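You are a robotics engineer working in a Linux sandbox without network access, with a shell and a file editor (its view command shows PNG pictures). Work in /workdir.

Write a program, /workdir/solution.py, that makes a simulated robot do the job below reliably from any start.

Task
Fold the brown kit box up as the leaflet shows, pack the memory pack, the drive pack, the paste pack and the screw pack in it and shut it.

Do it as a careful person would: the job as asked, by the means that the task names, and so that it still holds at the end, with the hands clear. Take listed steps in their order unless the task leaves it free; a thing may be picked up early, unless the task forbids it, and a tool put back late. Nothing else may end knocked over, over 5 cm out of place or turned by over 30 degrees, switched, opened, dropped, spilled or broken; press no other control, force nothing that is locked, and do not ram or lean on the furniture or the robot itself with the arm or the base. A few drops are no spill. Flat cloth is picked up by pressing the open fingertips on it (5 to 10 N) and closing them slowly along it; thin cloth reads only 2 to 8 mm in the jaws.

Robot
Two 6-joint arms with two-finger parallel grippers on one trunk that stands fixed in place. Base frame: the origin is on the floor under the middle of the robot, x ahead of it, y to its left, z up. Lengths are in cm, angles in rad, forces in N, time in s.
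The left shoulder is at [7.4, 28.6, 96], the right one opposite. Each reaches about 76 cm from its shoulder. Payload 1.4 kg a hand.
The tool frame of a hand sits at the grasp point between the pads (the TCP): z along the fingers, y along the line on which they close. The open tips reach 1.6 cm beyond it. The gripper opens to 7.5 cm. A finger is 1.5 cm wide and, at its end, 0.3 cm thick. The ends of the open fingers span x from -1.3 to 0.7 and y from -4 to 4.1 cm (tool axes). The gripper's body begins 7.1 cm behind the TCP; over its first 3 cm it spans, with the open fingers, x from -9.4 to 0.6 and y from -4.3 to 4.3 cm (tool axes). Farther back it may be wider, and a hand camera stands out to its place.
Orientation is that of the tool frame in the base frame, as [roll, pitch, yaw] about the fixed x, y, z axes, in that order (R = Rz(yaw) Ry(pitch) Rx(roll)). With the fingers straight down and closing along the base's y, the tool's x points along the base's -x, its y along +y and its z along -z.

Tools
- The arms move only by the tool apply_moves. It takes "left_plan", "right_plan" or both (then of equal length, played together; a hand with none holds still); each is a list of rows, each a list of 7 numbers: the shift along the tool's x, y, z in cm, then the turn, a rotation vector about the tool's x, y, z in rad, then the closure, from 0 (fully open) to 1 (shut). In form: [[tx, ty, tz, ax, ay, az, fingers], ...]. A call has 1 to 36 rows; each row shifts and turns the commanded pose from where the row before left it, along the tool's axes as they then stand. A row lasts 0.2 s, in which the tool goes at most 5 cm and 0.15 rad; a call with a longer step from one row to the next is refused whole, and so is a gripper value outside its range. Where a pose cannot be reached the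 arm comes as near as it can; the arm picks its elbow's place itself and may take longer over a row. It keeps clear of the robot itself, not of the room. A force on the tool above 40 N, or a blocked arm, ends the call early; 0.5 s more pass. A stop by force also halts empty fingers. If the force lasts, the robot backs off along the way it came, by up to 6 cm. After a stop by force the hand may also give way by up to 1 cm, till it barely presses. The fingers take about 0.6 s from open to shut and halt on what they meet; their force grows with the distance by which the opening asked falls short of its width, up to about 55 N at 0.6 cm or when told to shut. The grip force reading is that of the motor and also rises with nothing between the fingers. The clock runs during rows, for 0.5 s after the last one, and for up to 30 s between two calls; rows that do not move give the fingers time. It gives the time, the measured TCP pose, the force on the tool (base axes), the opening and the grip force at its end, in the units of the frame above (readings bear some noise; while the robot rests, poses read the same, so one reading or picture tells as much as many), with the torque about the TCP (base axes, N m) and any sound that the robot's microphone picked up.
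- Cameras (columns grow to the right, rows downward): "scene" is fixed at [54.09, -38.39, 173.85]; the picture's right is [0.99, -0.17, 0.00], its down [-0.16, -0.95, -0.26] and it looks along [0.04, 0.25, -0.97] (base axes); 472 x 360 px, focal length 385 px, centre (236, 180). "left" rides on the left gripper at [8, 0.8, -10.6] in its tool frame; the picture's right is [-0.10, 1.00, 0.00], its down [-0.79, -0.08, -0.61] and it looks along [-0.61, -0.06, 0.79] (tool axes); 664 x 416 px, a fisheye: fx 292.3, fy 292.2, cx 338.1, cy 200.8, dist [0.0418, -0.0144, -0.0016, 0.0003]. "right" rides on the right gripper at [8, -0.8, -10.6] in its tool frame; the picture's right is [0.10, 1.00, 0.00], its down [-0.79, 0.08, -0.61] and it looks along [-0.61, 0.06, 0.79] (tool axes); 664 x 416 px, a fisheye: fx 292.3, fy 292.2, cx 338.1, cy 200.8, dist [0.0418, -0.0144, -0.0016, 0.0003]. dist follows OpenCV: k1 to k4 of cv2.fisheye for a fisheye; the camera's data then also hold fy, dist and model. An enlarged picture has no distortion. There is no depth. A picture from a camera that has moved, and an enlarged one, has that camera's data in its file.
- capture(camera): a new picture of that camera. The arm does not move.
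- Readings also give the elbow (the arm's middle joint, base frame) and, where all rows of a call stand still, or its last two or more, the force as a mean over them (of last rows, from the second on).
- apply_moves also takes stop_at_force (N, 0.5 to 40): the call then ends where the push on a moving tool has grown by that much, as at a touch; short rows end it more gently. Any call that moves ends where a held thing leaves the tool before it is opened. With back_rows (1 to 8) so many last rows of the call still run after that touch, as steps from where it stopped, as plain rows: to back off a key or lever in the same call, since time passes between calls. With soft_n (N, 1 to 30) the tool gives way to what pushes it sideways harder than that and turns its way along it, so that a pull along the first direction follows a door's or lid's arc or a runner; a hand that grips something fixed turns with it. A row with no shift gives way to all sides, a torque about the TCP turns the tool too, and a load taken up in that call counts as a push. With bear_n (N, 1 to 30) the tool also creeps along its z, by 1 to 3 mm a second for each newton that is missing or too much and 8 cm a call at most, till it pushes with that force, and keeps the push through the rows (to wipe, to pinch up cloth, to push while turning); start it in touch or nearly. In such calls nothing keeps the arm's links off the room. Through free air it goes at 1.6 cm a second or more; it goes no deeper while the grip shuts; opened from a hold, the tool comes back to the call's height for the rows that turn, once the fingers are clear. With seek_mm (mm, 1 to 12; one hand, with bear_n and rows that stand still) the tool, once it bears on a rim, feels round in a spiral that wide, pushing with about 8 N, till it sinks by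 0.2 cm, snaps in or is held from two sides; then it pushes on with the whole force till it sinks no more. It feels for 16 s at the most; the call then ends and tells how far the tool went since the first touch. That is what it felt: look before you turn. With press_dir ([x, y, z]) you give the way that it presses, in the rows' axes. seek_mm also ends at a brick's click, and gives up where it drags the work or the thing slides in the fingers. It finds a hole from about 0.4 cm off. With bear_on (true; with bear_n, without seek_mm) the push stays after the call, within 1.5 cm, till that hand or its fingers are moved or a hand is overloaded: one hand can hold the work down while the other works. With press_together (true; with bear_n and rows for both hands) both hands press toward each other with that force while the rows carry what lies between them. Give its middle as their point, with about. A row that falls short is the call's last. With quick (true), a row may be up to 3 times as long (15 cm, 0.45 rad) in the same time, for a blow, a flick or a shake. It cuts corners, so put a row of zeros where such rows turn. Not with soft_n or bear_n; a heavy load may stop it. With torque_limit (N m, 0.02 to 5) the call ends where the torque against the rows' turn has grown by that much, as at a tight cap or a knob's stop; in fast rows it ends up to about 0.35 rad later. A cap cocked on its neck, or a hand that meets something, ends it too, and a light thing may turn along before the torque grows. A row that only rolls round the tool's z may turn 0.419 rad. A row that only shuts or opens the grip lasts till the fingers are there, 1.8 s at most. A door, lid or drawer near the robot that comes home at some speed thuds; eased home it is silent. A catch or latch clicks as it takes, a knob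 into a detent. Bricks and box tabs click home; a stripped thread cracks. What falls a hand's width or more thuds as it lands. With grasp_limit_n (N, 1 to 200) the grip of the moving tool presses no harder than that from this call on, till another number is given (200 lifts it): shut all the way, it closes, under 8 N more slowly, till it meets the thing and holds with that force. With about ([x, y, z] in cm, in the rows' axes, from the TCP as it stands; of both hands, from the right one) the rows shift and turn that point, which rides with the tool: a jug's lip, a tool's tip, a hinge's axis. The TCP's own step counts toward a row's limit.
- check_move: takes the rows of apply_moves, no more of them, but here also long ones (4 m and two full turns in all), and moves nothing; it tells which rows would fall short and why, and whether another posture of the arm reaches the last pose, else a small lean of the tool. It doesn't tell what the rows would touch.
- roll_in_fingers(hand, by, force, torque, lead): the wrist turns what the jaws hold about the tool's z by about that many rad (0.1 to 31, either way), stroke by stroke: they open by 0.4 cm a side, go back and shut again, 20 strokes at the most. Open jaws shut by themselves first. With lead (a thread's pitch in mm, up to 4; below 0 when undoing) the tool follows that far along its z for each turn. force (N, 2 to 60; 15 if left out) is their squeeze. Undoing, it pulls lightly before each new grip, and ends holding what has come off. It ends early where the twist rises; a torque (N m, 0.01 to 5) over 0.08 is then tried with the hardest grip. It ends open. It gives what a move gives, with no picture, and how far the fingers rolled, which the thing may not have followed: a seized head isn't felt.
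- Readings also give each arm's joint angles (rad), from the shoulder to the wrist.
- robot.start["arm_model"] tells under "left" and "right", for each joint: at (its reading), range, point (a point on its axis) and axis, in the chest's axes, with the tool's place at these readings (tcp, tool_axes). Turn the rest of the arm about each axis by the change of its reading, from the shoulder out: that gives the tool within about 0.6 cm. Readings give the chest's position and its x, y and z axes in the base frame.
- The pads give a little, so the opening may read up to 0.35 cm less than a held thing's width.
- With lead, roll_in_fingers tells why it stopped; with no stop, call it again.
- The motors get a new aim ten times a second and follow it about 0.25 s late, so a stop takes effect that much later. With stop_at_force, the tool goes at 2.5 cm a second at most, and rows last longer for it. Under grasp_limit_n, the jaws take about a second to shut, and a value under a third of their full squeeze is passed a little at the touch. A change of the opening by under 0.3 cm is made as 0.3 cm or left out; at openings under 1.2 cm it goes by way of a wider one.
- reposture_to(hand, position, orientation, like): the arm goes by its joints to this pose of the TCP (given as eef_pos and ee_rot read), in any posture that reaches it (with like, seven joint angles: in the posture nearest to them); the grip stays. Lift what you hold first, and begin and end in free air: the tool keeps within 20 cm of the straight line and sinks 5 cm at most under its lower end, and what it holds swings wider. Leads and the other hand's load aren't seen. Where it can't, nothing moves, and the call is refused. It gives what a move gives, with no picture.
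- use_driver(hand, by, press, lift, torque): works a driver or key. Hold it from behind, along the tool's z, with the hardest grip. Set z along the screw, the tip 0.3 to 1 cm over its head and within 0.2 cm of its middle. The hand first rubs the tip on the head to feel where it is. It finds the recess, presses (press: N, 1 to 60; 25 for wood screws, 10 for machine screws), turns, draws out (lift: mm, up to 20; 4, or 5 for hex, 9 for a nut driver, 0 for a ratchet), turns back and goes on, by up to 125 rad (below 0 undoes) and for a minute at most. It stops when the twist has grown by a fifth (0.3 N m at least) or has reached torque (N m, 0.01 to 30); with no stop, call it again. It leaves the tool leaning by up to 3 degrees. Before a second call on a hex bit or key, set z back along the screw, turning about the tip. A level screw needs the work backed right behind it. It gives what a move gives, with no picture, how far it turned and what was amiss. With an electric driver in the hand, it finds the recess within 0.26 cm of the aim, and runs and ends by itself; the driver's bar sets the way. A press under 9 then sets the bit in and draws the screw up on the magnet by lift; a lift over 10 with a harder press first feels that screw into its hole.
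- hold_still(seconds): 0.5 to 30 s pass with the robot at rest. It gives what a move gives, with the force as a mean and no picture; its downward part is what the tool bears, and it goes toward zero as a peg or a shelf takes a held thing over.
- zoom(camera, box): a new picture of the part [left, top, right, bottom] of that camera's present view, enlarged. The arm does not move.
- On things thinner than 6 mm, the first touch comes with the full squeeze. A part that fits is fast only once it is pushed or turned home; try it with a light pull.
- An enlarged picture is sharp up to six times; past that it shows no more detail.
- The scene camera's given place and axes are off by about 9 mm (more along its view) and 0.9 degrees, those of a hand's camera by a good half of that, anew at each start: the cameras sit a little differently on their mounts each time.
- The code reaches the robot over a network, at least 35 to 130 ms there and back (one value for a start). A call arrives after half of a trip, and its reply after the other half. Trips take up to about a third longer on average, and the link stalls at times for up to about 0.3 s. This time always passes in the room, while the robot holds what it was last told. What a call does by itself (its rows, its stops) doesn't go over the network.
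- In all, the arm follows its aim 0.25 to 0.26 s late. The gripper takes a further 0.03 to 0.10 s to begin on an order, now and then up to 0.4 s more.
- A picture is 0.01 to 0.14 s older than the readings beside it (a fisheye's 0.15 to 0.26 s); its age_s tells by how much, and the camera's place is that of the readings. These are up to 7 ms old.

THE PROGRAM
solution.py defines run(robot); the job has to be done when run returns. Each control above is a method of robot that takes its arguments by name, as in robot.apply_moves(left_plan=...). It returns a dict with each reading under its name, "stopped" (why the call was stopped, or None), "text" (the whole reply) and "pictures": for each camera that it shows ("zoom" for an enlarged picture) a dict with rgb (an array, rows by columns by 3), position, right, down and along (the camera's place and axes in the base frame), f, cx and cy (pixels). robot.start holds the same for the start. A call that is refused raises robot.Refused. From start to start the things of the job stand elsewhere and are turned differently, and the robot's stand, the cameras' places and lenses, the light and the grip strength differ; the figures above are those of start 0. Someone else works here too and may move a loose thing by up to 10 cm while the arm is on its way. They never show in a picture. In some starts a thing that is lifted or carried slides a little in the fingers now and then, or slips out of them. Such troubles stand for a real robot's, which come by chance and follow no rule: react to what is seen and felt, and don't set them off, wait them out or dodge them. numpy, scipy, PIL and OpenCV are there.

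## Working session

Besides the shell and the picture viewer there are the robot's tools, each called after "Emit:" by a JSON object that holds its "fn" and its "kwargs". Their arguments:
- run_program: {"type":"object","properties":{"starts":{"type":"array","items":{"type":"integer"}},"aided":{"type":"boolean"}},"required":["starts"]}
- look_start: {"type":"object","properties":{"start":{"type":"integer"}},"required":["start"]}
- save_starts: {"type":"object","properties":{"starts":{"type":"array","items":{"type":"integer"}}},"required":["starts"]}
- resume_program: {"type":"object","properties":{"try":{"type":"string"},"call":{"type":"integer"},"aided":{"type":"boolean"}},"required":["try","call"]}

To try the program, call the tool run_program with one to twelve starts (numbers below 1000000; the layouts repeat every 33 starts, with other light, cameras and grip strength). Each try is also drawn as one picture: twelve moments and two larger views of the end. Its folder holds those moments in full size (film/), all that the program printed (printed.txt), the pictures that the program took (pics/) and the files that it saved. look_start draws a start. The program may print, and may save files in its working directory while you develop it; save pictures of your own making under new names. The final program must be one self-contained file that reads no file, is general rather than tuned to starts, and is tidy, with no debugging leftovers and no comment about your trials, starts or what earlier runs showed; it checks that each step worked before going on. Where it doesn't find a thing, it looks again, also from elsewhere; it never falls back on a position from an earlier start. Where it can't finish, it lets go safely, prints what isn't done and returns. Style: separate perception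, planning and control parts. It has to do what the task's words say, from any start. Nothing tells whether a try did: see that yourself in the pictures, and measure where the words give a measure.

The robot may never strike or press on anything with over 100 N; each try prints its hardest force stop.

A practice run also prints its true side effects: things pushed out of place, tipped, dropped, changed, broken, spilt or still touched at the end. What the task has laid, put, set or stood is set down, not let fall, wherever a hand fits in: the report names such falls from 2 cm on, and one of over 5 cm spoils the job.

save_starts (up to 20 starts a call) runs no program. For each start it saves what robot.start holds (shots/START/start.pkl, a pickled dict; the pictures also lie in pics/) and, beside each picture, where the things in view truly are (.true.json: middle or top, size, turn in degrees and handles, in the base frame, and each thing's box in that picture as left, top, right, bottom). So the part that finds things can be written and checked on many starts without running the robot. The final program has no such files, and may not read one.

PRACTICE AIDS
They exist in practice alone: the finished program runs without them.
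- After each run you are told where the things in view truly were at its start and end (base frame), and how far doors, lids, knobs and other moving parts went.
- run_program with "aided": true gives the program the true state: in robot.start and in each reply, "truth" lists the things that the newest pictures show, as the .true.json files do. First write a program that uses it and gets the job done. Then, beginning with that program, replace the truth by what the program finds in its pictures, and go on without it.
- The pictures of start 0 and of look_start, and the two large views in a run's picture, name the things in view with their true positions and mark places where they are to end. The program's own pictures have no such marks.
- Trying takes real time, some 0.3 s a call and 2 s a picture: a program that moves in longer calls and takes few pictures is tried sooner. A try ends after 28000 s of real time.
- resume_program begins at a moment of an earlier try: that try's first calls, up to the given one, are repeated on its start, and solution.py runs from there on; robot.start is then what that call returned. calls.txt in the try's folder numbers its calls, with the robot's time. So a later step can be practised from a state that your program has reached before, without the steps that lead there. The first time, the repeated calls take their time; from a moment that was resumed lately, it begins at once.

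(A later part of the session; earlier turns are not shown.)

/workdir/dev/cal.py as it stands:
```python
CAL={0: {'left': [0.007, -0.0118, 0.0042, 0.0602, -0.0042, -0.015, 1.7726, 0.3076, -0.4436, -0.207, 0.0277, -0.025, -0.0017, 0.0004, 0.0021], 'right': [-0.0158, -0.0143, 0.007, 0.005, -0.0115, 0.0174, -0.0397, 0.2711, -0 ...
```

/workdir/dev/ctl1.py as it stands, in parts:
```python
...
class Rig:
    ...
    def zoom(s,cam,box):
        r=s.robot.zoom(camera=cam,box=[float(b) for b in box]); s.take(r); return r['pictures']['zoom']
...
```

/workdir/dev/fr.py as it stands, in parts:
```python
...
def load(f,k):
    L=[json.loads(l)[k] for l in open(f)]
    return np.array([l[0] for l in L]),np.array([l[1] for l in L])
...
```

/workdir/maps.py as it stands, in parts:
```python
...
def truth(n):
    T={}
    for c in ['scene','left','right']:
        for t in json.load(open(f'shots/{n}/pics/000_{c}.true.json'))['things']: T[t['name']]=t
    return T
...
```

View /workdir/tmp/s.png

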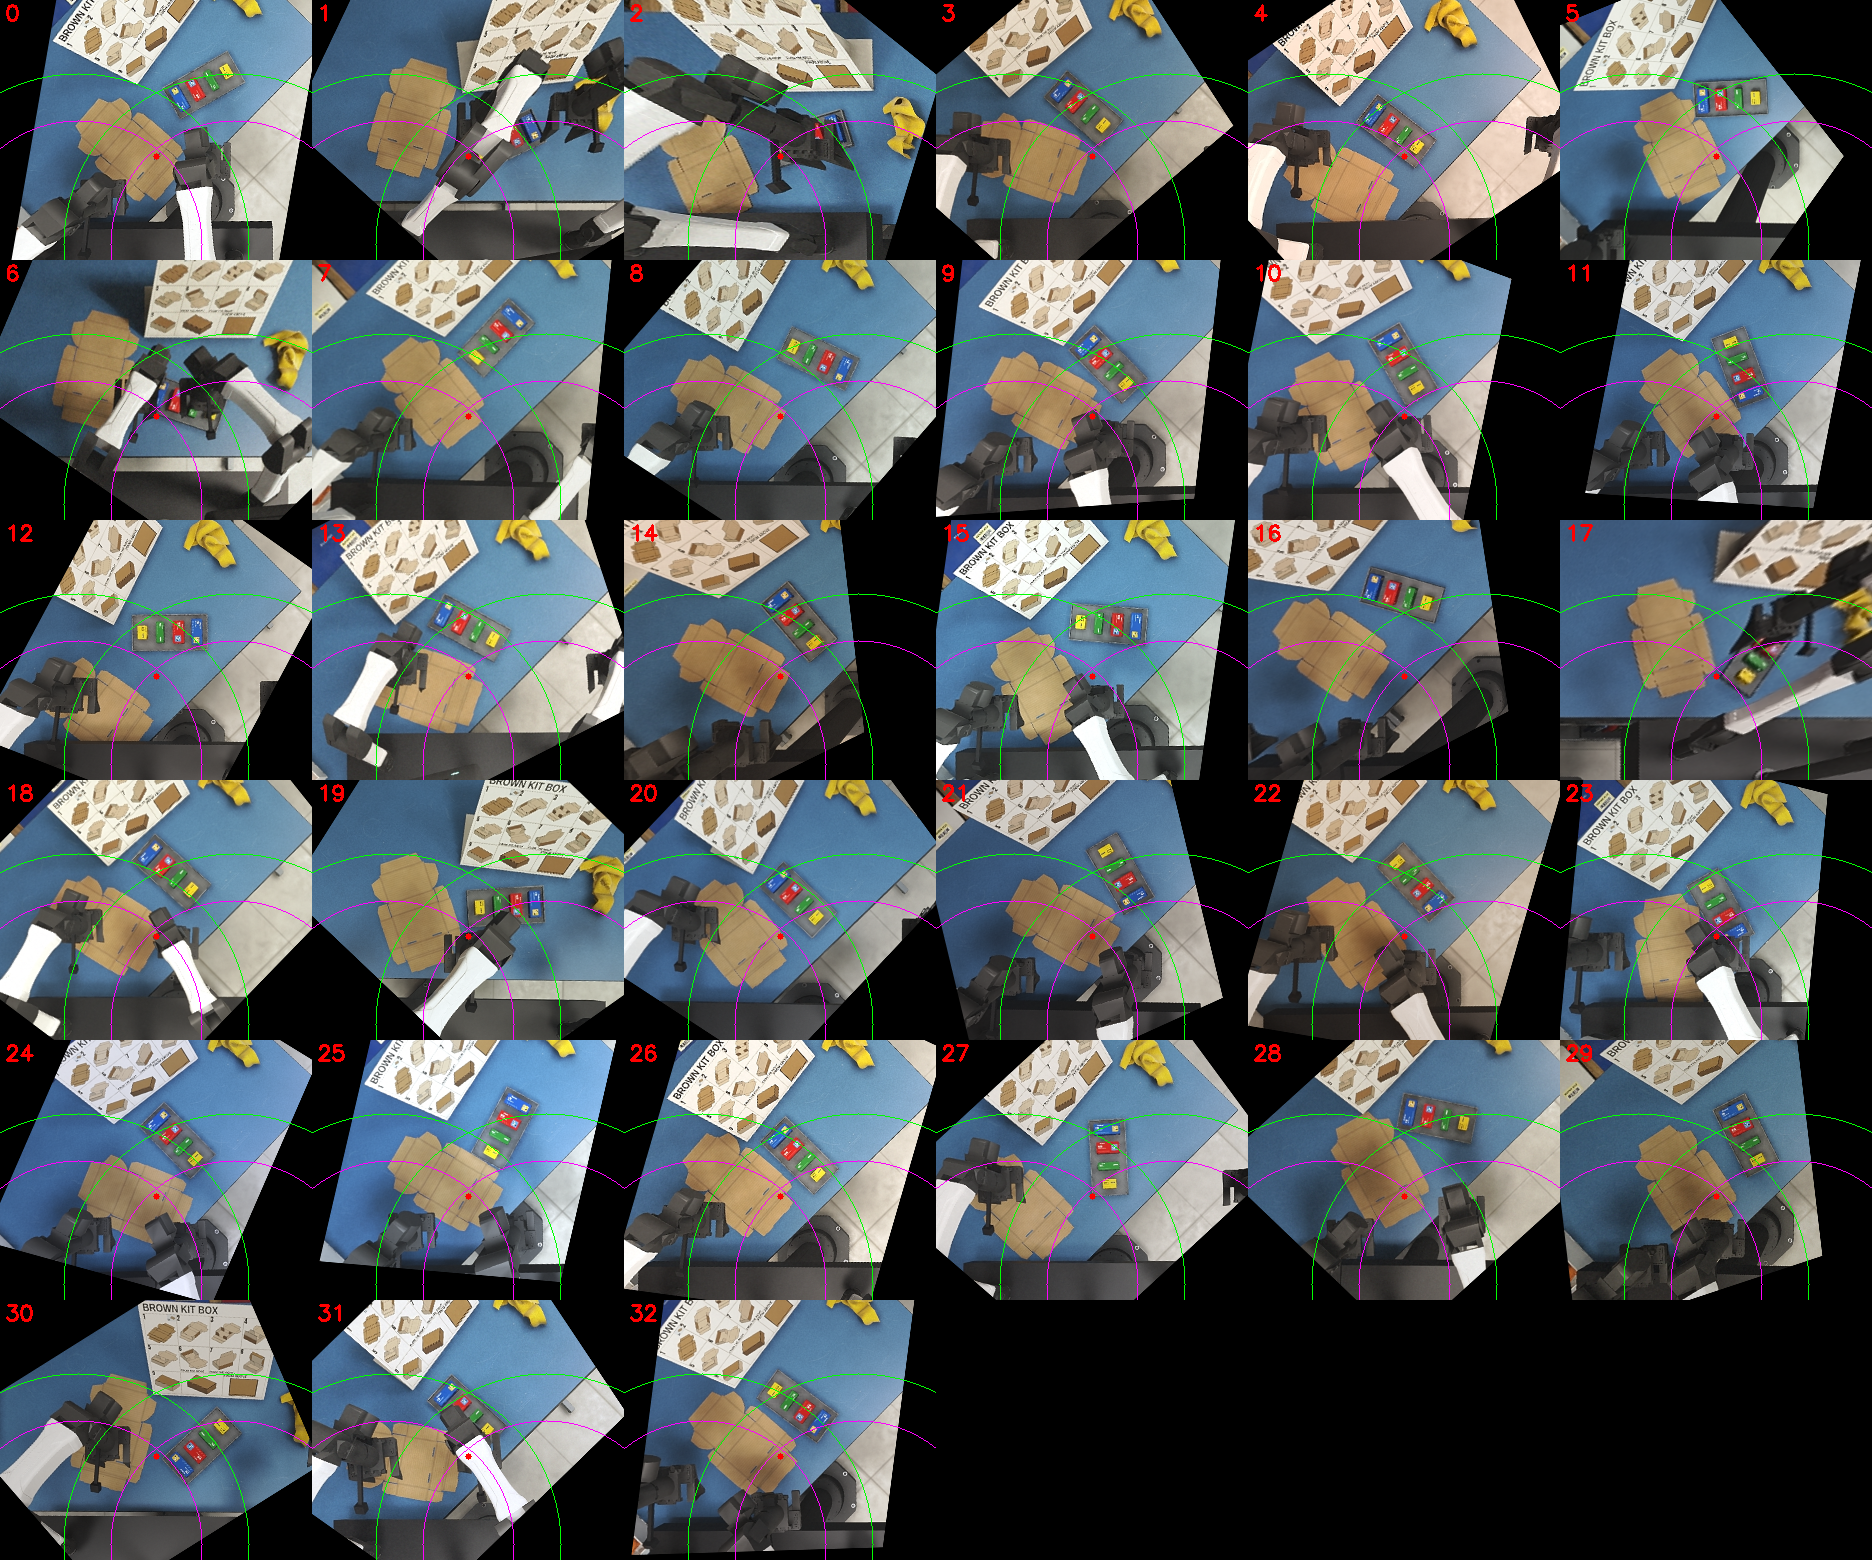

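```bash
cd /workdir; mkdir -p src x; cat > src/10_geometry.py <<'EOF'
"""Folds the brown kit box, packs the four packs in it and shuts it.

Parts: geometry, models (arm, hand, box), perception, planning, control, the job.
Lengths are in cm, forces in N; the card's fold angles are in degrees, other angles in rad unless said.
"""
import itertools
from collections import namedtuple

import cv2
import numpy as np
from scipy import ndimage
from scipy.spatial.transform import Rotation

# ======================================================================== geometry

rad = np.radians
UP = np.array([0, 0, 1.0])


def norm(v):
    return np.linalg.norm(v, axis=-1)


def unit(v):
    v = np.asarray(v, float)
    return v / np.maximum(norm(v), 1e-9)[..., None]


def wrap(a):
    return (a + np.pi) % (2 * np.pi) - np.pi


def turn(vec):
    return Rotation.from_rotvec(np.array(vec, float)).as_matrix()


def turn_vec(R):
    return Rotation.from_matrix(np.array(R)).as_rotvec()


def about(axis, angle):
    i, j = (axis + 1) % 3, (axis + 2) % 3
    R = np.zeros(np.shape(angle) + (3, 3))
    R[..., axis, axis] = 1
    R[..., i, i] = R[..., j, j] = np.cos(angle)
    R[..., j, i] = np.sin(angle)
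    R[..., i, j] = -R[..., j, i]
    return R


def rx(angle):
    return about(0, angle)


def ry(angle):
    return about(1, angle)


def rz(angle):
    return about(2, angle)


def pose(p=(0, 0, 0), R=np.eye(3)):
    T = np.zeros(np.broadcast_shapes(np.shape(p)[:-1], np.shape(R)[:-2]) + (4, 4))
    T[..., :3, :3], T[..., :3, 3], T[..., 3, 3] = R, p, 1
    return T


def rotate(R, v):
    """Turns one vector by each rotation."""
    return (R[..., :3, :3] @ np.asarray(v, float)[..., None])[..., 0]


def spot(T, v):
    """Places one point by each pose."""
    return rotate(T, v) + T[..., :3, 3]


def apply(T, points):
    """Places a whole set of points by each pose."""
    return np.asarray(points, float) @ np.swapaxes(T[..., :3, :3], -1, -2) + T[..., None, :3, 3]


def inv(T):
    R = np.swapaxes(T[..., :3, :3], -1, -2)
    return pose(-rotate(R, T[..., :3, 3]), R)


def blend(A, B, s):
    return pose(A[:3, 3] + s * (B[:3, 3] - A[:3, 3]), A[:3, :3] @ turn(s * turn_vec(A[:3, :3].T @ B[:3, :3])))


def gap(A, B):
    """Distance and angle between poses."""
    cos = ((A[..., :3, :3] * B[..., :3, :3]).sum((-1, -2)) - 1) / 2
    return norm(A[..., :3, 3] - B[..., :3, 3]), np.arccos(np.clip(cos, -1, 1))


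def heading(T):
    return np.arctan2(T[..., 1, 0], T[..., 0, 0])


def inside(polygon, points):
    a, b = polygon, np.roll(polygon, -1, 0)
    x, y = points[..., 0, None], points[..., 1, None]
    rise = np.where(a[:, 1] == b[:, 1], 1, b[:, 1] - a[:, 1])
    crossed = ((a[:, 1] > y) != (b[:, 1] > y)) & (x < (b[:, 0] - a[:, 0]) * (y - a[:, 1]) / rise + a[:, 0])
    return crossed.sum(-1) % 2 == 1


def block_distance(outside):
    """Distance to a block from how far a point lies outside it along each axis; below zero inside."""
    return norm(np.maximum(outside, 0)) + np.minimum(outside.max(-1), 0)
EOF
cat > src/20_models.py <<'EOF'


# ======================================================================== models: the arm

SIDES = ("left", "right")
OTHER = {"left": "right", "right": "left"}
MIRROR = {"left": -1, "right": 1}
UPPER, FORE, FORE_BEND = 26.4, np.hypot(24.5, 6.0), np.arctan2(6.0, 24.5)
WRIST, HAND, HAND_SIDE, SHOULDER_OUT = 7.4, 16.63, 4.4, 2.0
TOOL_AXES = np.array([[0, 0, 1.0], [0, 1, 0], [-1, 0, 0]])
Q_LOW = np.array([-2.583, -1.536, 0.035, -1.536, 0.035, -2.059])
Q_HIGH = np.array([3.019, 2.059, 3.054, 1.536, 3.107, 2.059])
STIFFNESS = np.array([80, 80, 80, 10, 10, 10.0])
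FRICTION = np.array([0.0048, 0.015, 0.008, 0.007, 0.007, 0.0078])
SAG = np.array([0, 0.001, 0.0015, 0.0045, 0.002, 0])
PLAY = np.array([0.003, 0.001, 0, 0, 0.001, 0])
CARRIED = np.triu(np.ones((6, 6)))[:, 1:] * [1.4, 1.0, 0.47, 0.4, 0.7]
BODY_FRONT = 17.0


def arm_base(side):
    return np.array([6.0, -30.0 * MIRROR[side], 96.0])


def arm_chain(side, q):
    """Joint points, joint axes and tool pose at the joint angles q."""
    m = MIRROR[side]
    R1 = rz(m * q[..., 0])
    R3 = R1 @ ry(q[..., 1] + q[..., 2] - np.pi / 2)
    R4 = R3 @ ry(q[..., 3])
    R6 = R4 @ rz(-m * (q[..., 4] - np.pi / 2)) @ rx(m * q[..., 5])
    shoulder = arm_base(side) + R1[..., 0] * SHOULDER_OUT
    elbow = shoulder + (R1 @ ry(q[..., 1]))[..., 2] * UPPER
    pitch = elbow + R3 @ [24.5, 0, 6.0]
    wrist = pitch + R4[..., 0] * WRIST
    tool = pose(wrist + R6 @ [HAND, 0, -HAND_SIDE], R6 @ TOOL_AXES)
    points = np.stack([0 * shoulder + arm_base(side), shoulder, elbow, pitch, wrist, wrist], -2)
    axes = np.stack([m * R1[..., 2], R1[..., 1], R1[..., 1], R1[..., 1], -m * R4[..., 2], m * R6[..., 0]], -2)
    return points, axes, tool


def forward(side, q):
    return arm_chain(side, q)[2]


def inverse(side, T):
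    """Joint angles for tool poses, and how much farther the arm could stretch."""
    m = MIRROR[side]
    X, Y, Z = T[..., :3, 0], T[..., :3, 1], T[..., :3, 2]
    w = T[..., :3, 3] - HAND * Z - HAND_SIDE * X - arm_base(side)
    yaw = np.arctan2(w[..., 1], w[..., 0])
    c, s = np.cos(yaw), np.sin(yaw)
    pitch = wrap(np.arctan2(-Z[..., 2], c * Z[..., 0] + s * Z[..., 1]) - 1.2) + 1.2
    x, y, z = (c * v[..., 1] - s * v[..., 0] for v in (X, Y, Z))
    r = np.hypot(w[..., 0], w[..., 1]) - SHOULDER_OUT - WRIST * np.cos(pitch)
    h = w[..., 2] + WRIST * np.sin(pitch)
    d = np.hypot(r, h)
    bend = np.arccos(np.clip((d * d - UPPER ** 2 - FORE ** 2) / (2 * UPPER * FORE), -1, 1))
    q2 = np.arctan2(r, h) - np.arctan2(FORE * np.sin(bend), UPPER + FORE * np.cos(bend))
    q3 = bend + FORE_BEND
    q5 = np.pi / 2 - m * np.arcsin(np.clip(z, -1, 1))
    return np.stack([m * yaw, q2, q3, pitch + np.pi / 2 - q2 - q3, q5, m * np.arctan2(x, y)], -1), UPPER + FORE - d


def weight_torques(side, q):
    points, axes, T = arm_chain(side, q)
    wrist, along = points[..., 4:5, :], T[..., None, :3, 2]
    centres = np.concatenate([(points[..., 1:4, :] + points[..., 2:5, :]) / 2, wrist + 2 * along, wrist + 8 * along], -2)
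    lever = CARRIED @ centres - CARRIED.sum(1)[:, None] * points
    return 0.0981 * (axes[..., 1] * lever[..., 0] - axes[..., 0] * lever[..., 1])


def levers(side, q, at):
    """Joint torque, in N m, for each newton exerted at a point of the tool."""
    points, axes, T = arm_chain(side, q)
    return np.cross(axes, spot(T, at)[..., None, :] - points) / 100


def lead(side, q, way):
    """How far the soft joints must be told to go beyond q to exert the way's force."""
    return (levers(side, q, way.at) * way.force[..., None, :]).sum(-1) / STIFFNESS


class ArmModel:
    """An arm with its errors: six joint zeros, the base's shift, and the camera's shift and turn on its mount."""

    def __init__(self, side):
        self.side = side
        self.errors = np.zeros(15)

    def solve(self, T):
        q, stretch = inverse(self.side, pose(-self.errors[6:9]) @ T)
        return q - self.errors[:6] - SAG * weight_torques(self.side, q), stretch

    def joints_for(self, T):
        return self.solve(T)[0]

    def pose_at(self, q, errors=None):
        errors = self.errors if errors is None else errors
        return pose(errors[6:9]) @ forward(self.side, q + errors[:6] + SAG * weight_torques(self.side, q))


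# ======================================================================== models: the hand

OPEN, TIP = 7.5, 1.6
HAND_BLOCKS = np.array([[[-9.4, -4.4, -8.3], [0.6, 4.4, -5.9]],
                        [[-7.3, -2.9, -19.5], [-1.5, 2.9, -8.3]],
                        [[-9.7, -2.0, -10.5], [-7.0, 2.0, -8.3]],
                        [[-1.5, -0.8, -13.2], [7.5, 0.8, -11.8]],
                        [[7.3, -2.0, -13.0], [9.7, 2.0, -10.4]]])
BLADE_Z = [-5.9, -5.2, -3.7, -1.7, 0.3, TIP]
BLADE_BACK = [-9.2, -9.2, -5.7, -3.5, -1.6, -0.4]
BLADE_THICK = [2.3, 2.3, 1.6, 1.0, 0.6, 0.25]
# Rows of x, y, z and the finger (-1, 0 or 1) that the point rides on; for the balls also a radius.
HAND_CORNERS = np.array(
    [[b[i, 0], b[j, 1], b[k, 2], 0] for b in HAND_BLOCKS for i in (0, 1) for j in (0, 1) for k in (0, 1)]
    + [[x, f * thick, z, f] for z, back, thick in zip(BLADE_Z[:-1], BLADE_BACK, BLADE_THICK)
       for x in (back, 0.55) for f in (-1, 1)])
HAND_BALLS = np.array(
    [[x, f * y, z, f, r] for f in (-1, 1) for x, y, z, r in (
        (-0.1, 0.2, 1.0, 0.7), (-0.9, 0.4, -0.6, 1.4), (-1.8, 0.6, -2.8, 2.3),
        (-1.1, 1.1, -5.2, 2.0), (-4.5, 1.1, -4.8, 2.1), (-7.8, 1.1, -5.6, 1.9))]
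    + [[x, y, -7.1, 0, 2.2] for x in (-7.9, -4.4, -0.9) for y in (-2.9, 0, 2.9)]
    + [[-4.4, 0, z, 0, 3.3] for z in (-10.5, -13.5)] + [[x, 0, -12.5, 0, 1.5] for x in (0.5, 3, 5.5)]
    + [[-8.3, 0, -9.4, 0, 2.4], [8.5, 0, -11.7, 0, 2.6]])
LINK_SHARES = np.array([np.eye(6)[a] * (1 - s) + np.eye(6)[a - 1] * s
                        for a, count in ((4, 3), (3, 7), (2, 4)) for s in np.arange(count) / count])
BALL_RADII = np.r_[HAND_BALLS[:, 4], [4.4] * 3, [4.8] * 7, [5.2] * 4]


def on_hand(rows, width):
    """Tool-frame places of the hand's points at this opening."""
    return rows[:, :3] + np.asarray(width, float)[..., None, None] * rows[:, 3:4] * [0, 0.5, 0]


def hand_clearance(tool, width, points, blades=True):
    """Rough distance from each point to the hand at each pose; below zero inside it."""
    p = apply(inv(tool), points)
    best = np.min([block_distance(np.maximum(low - p, p - high)) for low, high in HAND_BLOCKS], 0)
    if blades:
        x, y, z = p[..., 0], np.abs(p[..., 1]) - np.asarray(width)[..., None] / 2, p[..., 2]
        outside = np.stack([np.maximum(x - 0.5, 0.72 * (np.interp(z, BLADE_Z, BLADE_BACK) - x)),
                            np.maximum(-y, y - np.interp(z, BLADE_Z, BLADE_THICK)),
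                            np.maximum(z - TIP, BLADE_Z[0] - z)], -1)
        best = np.minimum(best, block_distance(outside))
    return best


# ======================================================================== models: the box

TABLE, CARD = 74.0, 0.28
Panel = namedtuple("Panel", "parent hinge out outline")
Panel.__doc__ = "A panel of the flat blank: a point of its crease, the way out from the crease, and its outline."


def make_panels():
    """The blank in the box frame: u to the right, v toward the lid, the origin under the floor's middle."""
    def both(half):
        return np.array(half + [(-u, v) for u, v in half[::-1]])

    panels = {
        "floor": Panel(None, None, None, both([(9.15, -6.16), (9.15, 6.16)])),
        "front": Panel("floor", (0, -6.16), (0, -1), both([(9.3, -11.1), (9.3, -6.7), (9.15, -6.16)])),
        "top": Panel("front", (0, -10.96), (0, -1), both([(8.87, -11.64), (8.87, -10.96)])),
        "inner": Panel("top", (0, -11.64), (0, -1), both(
            [(3.2, -16.31), (3.45, -16.6), (6.6, -16.6), (6.85, -16.31), (8.57, -16.31), (8.85, -11.64)])),
        "back": Panel("floor", (0, 6.16), (0, 1), both([(9.15, 6.16), (9.15, 10.95)])),
        "lid": Panel("back", (0, 10.95), (0, 1), both([(8.76, 10.95), (8.76, 22.24)])),
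        "flap": Panel("lid", (0, 22.24), (0, 1), both([(8.18, 22.24), (7.0, 26.14)]))}
    for s, end in ((-1, "L"), (1, "R")):
        def this(outline):
            return np.array(outline)[::s] * [s, 1]

        panels["side" + end] = Panel("floor", (s * 9.15, 0), (s, 0), this(
            [(9.15, -5.85), (13.93, -5.85), (13.93, 5.85), (9.15, 5.85)]))
        panels["ear" + end] = Panel("side" + end, (s * 11.6, -5.82), (0, -1), this(
            [(9.42, -11.88), (12.7, -11.88), (13.72, -9.85), (13.72, -5.82), (9.42, -5.82)]))
        panels["heel" + end] = Panel("side" + end, (s * 11.6, 5.82), (0, 1), this(
            [(9.42, 5.82), (13.7, 5.82), (13.7, 9.32), (12.7, 11.28), (9.42, 11.28)]))
        panels["wing" + end] = Panel("lid", (s * 8.76, 17.9), (s, 0), this(
            [(8.76, 11.5), (9.4, 11.65), (10.15, 12.13), (11.0, 13.0), (11.85, 14.3), (12.65, 15.9),
             (12.65, 19.95), (8.76, 21.54)]))
    return panels


PANELS = make_panels()
NAMES = list(PANELS)
HINGES = NAMES[1:]


def crease(name):
    """The crease's frame on the flat blank: x out along the panel, y along the crease, z up."""
    panel = PANELS[name]
    return pose([*panel.hinge, 0], rz(np.arctan2(panel.out[1], panel.out[0])))


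CREASES = {name: (crease(name), inv(crease(name))) for name in HINGES}


def frames(angles):
    """For each panel, the pose that takes its points of the flat blank (z = 0 mid-card) to the box frame."""
    F = {"floor": pose([0, 0, CARD / 2])}
    for name in HINGES:
        to, back = CREASES[name]
        F[name] = F[PANELS[name].parent] @ to @ pose(R=ry(-rad(angles.get(name, 0)))) @ back
    return F


def family(name):
    return [name] + [member for child in HINGES if PANELS[child].parent == name for member in family(child)]


def panel_points(name):
    outline = PANELS[name].outline
    rim = [np.linspace(a, b, int(np.ceil(norm(b - a) / 0.7)), endpoint=False)
           for a, b in zip(outline, np.roll(outline, -1, 0))]
    low, high = outline.min(0), outline.max(0)
    grid = np.mgrid[low[0] + 0.7:high[0]:1.4, low[1] + 0.6:high[1]:1.4].reshape(2, -1).T
    flat = np.vstack(rim + [grid[inside(outline, grid)]])
    return np.c_[flat, np.zeros(len(flat))]


PANEL_POINTS = {name: panel_points(name) for name in NAMES}


def card_points(angles, names=NAMES):
    F = frames(angles)
    return np.vstack([apply(F[name], PANEL_POINTS[name]) for name in names])


def standing(angles, skip=()):
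    """Points of the card that stand above the table, in the box frame."""
    points = card_points(angles, [name for name in NAMES if name not in skip])
    return points[points[:, 2] > 0.55]
EOF
cat > src/40_planning.py <<'EOF'


# ======================================================================== planning: room for the arms

Way = namedtuple("Way", "pose width force at", defaults=(OPEN, np.zeros(3), np.array([0, 0, TIP])))
Way.__doc__ = "A stop on a hand's way: pose, opening, the force to exert and its point in the tool frame."


def stacked(ways):
    """One Way of arrays from a list of ways, or of lists of them."""
    return Way(*map(np.array, zip(*(way if isinstance(way, Way) else stacked(way) for way in ways))))


def picked(ways, index):
    return Way(*(part[index] for part in ways))


def placed(T, way):
    return way._replace(pose=T @ way.pose, force=rotate(T, way.force))


def shifted(way, shift):
    return way._replace(pose=pose(shift) @ way.pose)


def unloaded(way):
    return way._replace(force=np.zeros(3))


def touch(R, at, place, width, force=(0, 0, 0)):
    """The stop at which the tool's point `at` lies on `place`."""
    at = np.array(at, float)
    return Way(pose(np.asarray(place, float) - R @ at, R), width, np.array(force, float), at)


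def pointing(pitch=90, bearing=0, roll=0):
    """Fingers `pitch` degrees below the level toward `bearing`; at roll 0 the camera is underneath."""
    return rz(rad(bearing)) @ ry(rad(pitch)) @ TOOL_AXES @ rz(rad(roll))


def joint_slack(q):
    return np.minimum(np.minimum(q - Q_LOW, Q_HIGH - q).min(-1), 2.95 - q[..., 2])


def body_slack(side, q, width):
    corners = apply(forward(side, q), on_hand(HAND_CORNERS, width))
    return np.where(np.abs(corners[..., 1]) < 47, corners[..., 0], 99).min(-1) - BODY_FRONT


def slack(arm, way):
    """Least margin, about in rad, of the joints to their ends and of the hand to the robot's body."""
    q, stretch = arm.solve(way.pose)
    told = q + lead(arm.side, q, way)
    give = norm(spot(forward(arm.side, told), way.at) - spot(forward(arm.side, q), way.at))
    return np.min([0.15 * stretch, joint_slack(q), joint_slack(told), 0.3 * (told[..., 2] - FORE_BEND),
                   0.08 + 0.1 * body_slack(arm.side, q, way.width), 0.08 + 0.1 * body_slack(arm.side, told, way.width),
                   0.08 + 0.3 * (5.0 - give)], 0)


def balls(arm, q, width):
    """Centres of the balls that cover the whole arm."""
    points, _, T = arm_chain(arm.side, q + arm.errors[:6])
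    return np.concatenate([apply(T, on_hand(HAND_BALLS, width)), LINK_SHARES @ points], -2) + arm.errors[6:9]


def stop_balls(arm, way):
    """The balls where the arm stands at these stops and where it is told to go."""
    q = arm.joints_for(way.pose)
    return np.stack([balls(arm, q, way.width), balls(arm, q + lead(arm.side, q, way), way.width)], -3)


def apart(a, b):
    """The least distance of each posture of one arm from all the postures of the other."""
    b = b.reshape(-1, 3)
    squares = (a * a).sum(-1)[..., None] + (b * b).sum(-1) - 2 * a @ b.T
    return (np.sqrt(np.maximum(squares, 0)) - BALL_RADII[:, None] - np.resize(BALL_RADII, len(b))).min((-1, -2))


class Room:
    """Where the box is, how it is folded, and what else the hands have to keep clear of."""

    def __init__(self):
        self.box = None
        self.angles = dict.fromkeys(HINGES, 0.0)
        self.things = np.zeros((0, 3))

    def card(self):
        return np.zeros((0, 3)) if self.box is None else apply(self.box, standing(self.angles))

    def margin(self, arm, q, width):
        """How far the arm keeps from the table and from things that are no part of the job."""
        T = arm.pose_at(q)
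        least = apply(T, on_hand(HAND_CORNERS, width))[..., 2].min(-1) - TABLE + 0.5
        centres = balls(arm, q, width)
        low, high = centres.reshape(-1, 3).min(0) - 7, centres.reshape(-1, 3).max(0) + 7
        near = self.things[((self.things > low) & (self.things < high)).all(1)]
        if len(near):
            squares = (centres * centres).sum(-1)[..., None] + (near * near).sum(-1) - 2 * centres @ near.T
            least = np.minimum(least, (np.sqrt(np.maximum(squares.min(-1), 0)) - BALL_RADII).min(-1))
        return least


def card_margin(way, card):
    return hand_clearance(way.pose, way.width, card).min(-1, initial=9)


def park_way(side, width=OPEN):
    return touch(pointing(80, -20 * MIRROR[side]), [0, 0, TIP], [30, -38 * MIRROR[side], TABLE + 19], width)


def find_route(arm, other, room, start, goal, width, load=None):
    """Joint angles through which the arm gets from start to goal without touching anything, or None."""
    card = room.card()
    rival = np.vstack([balls(other, other.q, other.width)[None], stop_balls(other, other.goal)])
    ends = arm.pose_at(np.array([start, goal]))
    wanted = np.array([0.15, 1.0, 2.5, 1.5, 1.5, 2.0, 1.5])

    def margins(q):
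        T = arm.pose_at(q)
        tips = apply(T, [[0, -width / 2, TIP], [0, width / 2, TIP]])[..., 2].min(-1) - TABLE
        near = card_margin(Way(T, width), card)
        if load is not None and len(card):
            near = np.minimum(near, norm(apply(T, load)[:, :, None] - card).min((1, 2)))
        return T, np.stack([joint_slack(q) + 0.1, body_slack(arm.side, q, width), tips, near,
                            room.margin(arm, q, width), apart(balls(arm, q, width), rival),
                            10 * (q[:, 2] - FORE_BEND - 0.1)], -1)

    at_ends = margins(np.array([start, goal]))[1]

    def free(*stops):
        q = np.vstack([np.linspace(a, b, int(np.abs(b - a) @ [50, 50, 40, 25, 20, 10] / 2.5) + 3)
                       for a, b in zip(stops, stops[1:])])
        for part in np.array_split(q, len(q) // 24 + 1):
            T, have = margins(part)
            far, angle = gap(T[:, None], ends)
            need = np.minimum(wanted, (at_ends + wanted * ((far + 8 * angle) / 12 - 0.15)[..., None]).min(1))
            if (have < need).any():
                return False
        return True

    def exits(q, T):
        found = [[q]]
        for shift in (4 * UP, -5 * T[:3, 2], 9 * UP, -11 * T[:3, 2], 6 * UP - 6 * T[:3, 2]):
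            out, stretch = arm.solve(pose(np.outer([0.5, 1], shift)) @ T)
            if stretch.min() > 0 and free(q, *out):
                found.append([q, *out])
        return found

    if free(start, goal):
        return [goal]
    outs, ins = exits(start, ends[0]), exits(goal, ends[1])
    for out, into in sorted(itertools.product(outs, ins), key=lambda pair: len(pair[0]) + len(pair[1])):
        if free(out[-1], into[-1]):
            return out[1:] + into[::-1]
    return grow_route(arm.side, outs, ins, free)


def grow_route(side, outs, ins, free):
    """Grows two trees of free joint moves until they meet, then cuts the corners."""
    random = np.random.default_rng(0)
    trees, weights = [outs, ins], np.array([5, 5, 4, 2.5, 2, 1])
    for count in range(500):
        R = pointing(random.uniform(35, 100), random.uniform(-60, 60), random.uniform(-100, 100))
        place = [random.uniform(24, 55), MIRROR[side] * random.uniform(-50, 15), TABLE + random.uniform(8, 32)]
        target, stretch = inverse(side, pose(place, R))
        if stretch < 0 or joint_slack(target) < 0.05:
            continue
        here, there = trees[count % 2], trees[1 - count % 2]
        branch = min(here, key=lambda b: norm((b[-1] - target) * weights))
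        step = branch[-1] + (target - branch[-1]) * min(1, 2.5 / norm((branch[-1] - target) * weights))
        if not free(branch[-1], step):
            continue
        here.append(branch + [step])
        for meet in sorted(there, key=lambda b: norm((b[-1] - step) * weights))[:2]:
            if free(step, meet[-1]):
                path = (here[-1] + meet[::-1])[::-1 if count % 2 else 1]
                for i in range(len(path) - 2, 0, -1):
                    if free(path[i - 1], path[i + 1]):
                        del path[i]
                return path[1:]
    return None
EOF
cat > src/50_control.py <<'EOF'


# ======================================================================== control: the arms

class Stuck(Exception):
    """A step could not be carried out."""


class Arm(ArmModel):
    """One arm: where it is, and what it was last told."""

    def __init__(self, side):
        super().__init__(side)
        self.moving = np.zeros(6)
        self.bias = np.array([0, -0.003, 0, 0, 0, 0])
        self.q = self.width = self.squeeze = self.aim = self.goal = None

    def read(self, reply):
        self.q = np.array(reply[self.side + "_joint angles"])[[0, 1, 3, 4, 5, 6]]
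        self.width = reply[self.side + "_grip_width"]
        self.squeeze = reply[self.side + "_finger_force"]

    @property
    def rest(self):
        return self.q - PLAY * self.moving

    @property
    def pose(self):
        return self.pose_at(self.rest)

    @property
    def miss(self):
        """How far the working point of the hand is from where it was sent."""
        return spot(self.pose, self.goal.at) - spot(self.goal.pose, self.goal.at)

    def felt(self):
        """The force that the hand exerts, from how far the joints trail their aims."""
        trail = inverse(self.side, self.aim)[0] - self.q - self.bias - self.moving * FRICTION
        spread = np.array([0.002, 0.004, 0.004, 0.004, 0.003, 0.003])
        model = levers(self.side, self.q, self.goal.at) / (STIFFNESS * spread)[:, None]
        return np.linalg.lstsq(model, trail / spread, rcond=None)[0]

    def aims_for(self, stops, counts, by_joints):
        """Aims and openings that lead through the stops, allowing for friction and the wanted forces."""
        last = self.goal
        x = self.joints_for(last.pose) if np.any(last.force) else self.rest
        aims, run = [], np.zeros(6)
        for stop, count in zip(stops, counts):
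            q0, q1 = self.joints_for(last.pose), self.joints_for(stop.pose)
            for s in np.arange(1, count + 1) / count:
                q = q0 + s * (q1 - q0) if by_joints else self.joints_for(blend(last.pose, stop.pose, s))
                mix = Way(None, *(np.add(a, s * np.subtract(b, a)) for a, b in zip(last[1:], stop[1:])))
                step = q - x
                moves = np.abs(step) > 0.001
                run = np.where(moves, np.where(np.sign(step) == self.moving, run, 0) + np.abs(step), run)
                self.moving = np.where(moves, np.sign(step), self.moving)
                x = np.where(moves, q, x)
                aim = x + lead(self.side, q, mix) + self.bias + self.moving * (FRICTION + PLAY)
                aims.append((forward(self.side, np.clip(aim, Q_LOW + 0.003, Q_HIGH - 0.003)), mix.width))
            last = stop
        self.goal = last
        return aims, x, run


class Rig:
    """Both arms, moved along ways given in true base coordinates."""

    def __init__(self, robot):
        self.robot = robot
        self.arms = {side: Arm(side) for side in SIDES}
        self.heard = ""
        self.read(robot.start)
        for arm in self.arms.values():
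            arm.aim, arm.goal = forward(arm.side, arm.q), Way(arm.pose)

    def __getitem__(self, side):
        return self.arms[side]

    def read(self, reply):
        for arm in self.arms.values():
            arm.read(reply)
        return reply

    def follow(self, ways, step=1.0, turn_step=0.07, by_joints=False, free=False, **options):
        """Moves the hands through their lists of stops together. Tells whether they got through."""
        counts = []
        for i in range(len(next(iter(ways.values())))):
            count = 1
            for side, stops in ways.items():
                last = stops[i - 1] if i else self[side].goal
                far, angle = gap(last.pose, stops[i].pose)
                count = max(count, far / step, angle / turn_step, norm(stops[i].force - last.force) / 4)
            counts.append(int(np.ceil(count * (1.4 if by_joints else 1))))
        plans = {side: self[side].aims_for(stops, counts, by_joints) for side, stops in ways.items()}
        if not self.send({side: plan[0] for side, plan in plans.items()}, **options):
            return False
        if free:
            for side, (_, q, run) in plans.items():
                arm = self[side]
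                arm.bias = arm.bias + np.where(run > 0.008, 0.3 * np.clip(q - arm.rest, -0.01, 0.01), 0)
        return True

    def move(self, side, *stops, **options):
        return self.follow({side: list(stops)}, **options)

    def send(self, aims, **options):
        rows = {side: [] for side in aims}
        for i in range(len(next(iter(aims.values())))):
            gaps = [gap(self[side].aim, aims[side][i][0]) for side in aims]
            parts = int(np.ceil(max(max(far / 4.8, angle / 0.14, 0.001) for far, angle in gaps)))
            for side in aims:
                arm, (T, width) = self[side], aims[side][i]
                start = arm.aim
                for j in range(parts):
                    now = blend(start, T, (j + 1) / parts)
                    D, arm.aim = inv(arm.aim) @ now, now
                    closure = float(np.clip(1 - width / OPEN, 0, 1))
                    rows[side].append([*D[:3, 3].tolist(), *turn_vec(D[:3, :3]).tolist(), closure])
        for first in range(0, len(next(iter(rows.values()))), 36):
            plans = {side + "_plan": rows[side][first:first + 36] for side in rows}
            reply = self.read(self.robot.apply_moves(**plans, **options))
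            if reply["stopped"] or "out of reach" in reply["text"]:
                for side in aims:
                    self.anchor(side)
                return False
        return True

    def anchor(self, side):
        """Lets the arm rest where it is, so that its commanded pose is known again."""
        arm = self[side]
        q = np.clip(arm.q + arm.bias, Q_LOW + 0.003, Q_HIGH - 0.003)
        arm.aim = forward(side, q)
        try:
            self.read(self.robot.reposture_to(
                hand=side, position=arm.aim[:3, 3].tolist(), like=np.insert(q, 2, 0).tolist(),
                orientation=Rotation.from_matrix(arm.aim[:3, :3]).as_euler("xyz").tolist()))
        except self.robot.Refused:
            arm.aim = forward(side, arm.q)
        arm.goal = Way(arm.pose, arm.goal.width, at=arm.goal.at)

    def settle(self, side, within=0.15):
        arm = self[side]
        for _ in range(3):
            if norm(arm.miss) > within:
                self.move(side, arm.goal, free=True)

    def grip(self, side, width, **options):
        arm = self[side]
        arm.goal = arm.goal._replace(width=width)
        return self.send({side: [(arm.aim, width)]}, **options)

    def travel(self, room, side, way, load=None):
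        """Takes the hand through free air to a stop. Tells whether there was a way."""
        arm = self[side]
        for _ in range(3):
            route = find_route(arm, self[OTHER[side]], room, arm.joints_for(arm.goal.pose), arm.joints_for(way.pose),
                               max(arm.width, way.width), load)
            if route is None:
                return False
            stops = [way._replace(pose=arm.pose_at(q)) for q in route[:-1]] + [way]
            if self.move(side, *stops, by_joints=True, free=True, step=4.5, turn_step=0.13):
                return True
        return False

    def park(self, room, side):
        way = park_way(side, self[side].goal.width)
        return gap(self[side].pose, way.pose)[0] < 3 or self.travel(room, side, way)
EOF
cat > x/spy.py <<'EOF'

import pickle,time
np.set_printoptions(precision=2,suppress=True,linewidth=170)
TRUE_NAME={'front':'front wall','top':'wall top','inner':'inner wall','back':'back wall','lid':'lid','flap':'lid flap','sideL':'left side','sideR':'right side','earL':'left front ear','earR':'right front ear','heelL':'left back ear','heelR':'right back ear','wingL':'left lid wing','wingR':'right lid wing'}
class Spy:
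    def __init__(s,robot):
        s.r=robot; s.start=robot.start; s.Refused=robot.Refused; s.truth={}; s.t=0; s.n=0; s.take(robot.start)
    def take(s,r):
        s.t=r.get('t',s.t); s.last=r
        for t in r.get('truth',[]) or []: s.truth[t['name'].replace('brown kit box ','')]=t
    def __getattr__(s,name):
        def call(**kw):
            try: r=getattr(s.r,name)(**kw)
            except s.Refused as e: print('  REFUSED',name,str(e)[:100]); raise
            s.take(r); s.n+=1
            if name in('apply_moves','reposture_to','hold_still'):
                odd=[l for l in r['text'].split('\n') if l and not l.startswith(('t:','left_','right_','chest','left joints','right joints','stops so far'))]
                if odd: print('  !!',s.t,str(odd)[:130])
            return r
        return call
    def box(s):
        b=s.truth['brown kit box']; return pose([*b['centre'][:2],74],rz(np.radians(b['yaw'])))
    def angles(s): return {n:s.truth[TRUE_NAME[n]]['now'] if TRUE_NAME[n] in s.truth else 0. for n in HINGES}
    def say(s,*names):
        b=s.truth['brown kit box']
        return f"[{b['centre'][0]},{b['centre'][1]},{b['yaw']:.0f}"+(f" TILT{b['tilt']}" if b['tilt'] else '')+'] '+' '.join(f"{k}={v:.0f}" for k,v in s.angles().items() if abs(v)>1.5 and (not names or k in names))
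def save_state(spy,rig,tag,extra=None):
    pickle.dump((spy.n,{k:dict(a.__dict__,goal=tuple(a.goal)) for k,a in rig.arms.items()},spy.truth,extra),open(f'state_{tag}.pkl','wb')); print('#',tag,'call',spy.n)
def load_state(spy,rig,run,tag):
    spy.n,A,truth,extra=pickle.load(open(f'/workdir/runs/{run}/state_{tag}.pkl','rb'))
    for k,d in A.items(): rig[k].__dict__.update(d,goal=Way(*d['goal']))
    spy.truth=truth; spy.take(spy.start); return extra
def scene_at(spy,p,half):
    if not hasattr(scene_at,'c'): scene_at.c=spy.start.get('pictures',{}).get('scene') or spy.capture(camera='scene')['pictures']['scene']
    c=scene_at.c; d=np.asarray(p)-c['position'];z=d@c['along'];u=c['cx']+c['f']*(d@c['right'])/z;v=c['cy']+c['f']*(d@c['down'])/z;h=half*c['f']/z
    return spy.zoom(camera='scene',box=[float(x) for x in(max(0,u-h*1.3),max(0,v-h),min(472,u+h*1.3),min(360,v+h))])
EOF
cat dev/cal.py >> x/spy.py
cat > m.sh <<'EOF'
#!/bin/bash
# build solution.py (and tmp/sol.py for offline import) from src/* plus extra dev files
cd /workdir; cat src/*.py "$@" > solution.py; cp solution.py tmp/sol.py; python3 -c "import sys;sys.path.insert(0,'tmp');import sol"
EOF
chmod +x m.sh; ./m.sh x/spy.py; python3 - <<'EOF'
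import sys,time; sys.path.insert(0,'/workdir/tmp'); sys.path.insert(0,'/workdir/dev')
from sol import *
import kin,arms_dev,box0
q=np.array([.3,.4,1.5,1.0,1.3,.5])
for s in SIDES:
    print(np.abs(forward(s,q)-kin.forward(s,q)).max(), np.abs(arm_chain(s,q)[1]-kin.arm_chain(s,q)[1]).max(), np.abs(inverse(s,forward(s,q))[0]-q).max(), weight_torques(s,q)-arms_dev.weight_torques(s,q))
A={n:10*i+5 for i,n in enumerate(HINGES)}
print(max(np.abs(frames(A)[n]-box0.frames(A)[n]).max() for n in HINGES))
EOF
```

```text
0.0 0.0 4.440892098500626e-16 [ 0.    0.02  0.02  0.02 -0.01  0.01]
0.0 0.0 4.440892098500626e-16 [ 0.    0.02  0.02  0.02 -0.01  0.01]
7.105427357601002e-15
```

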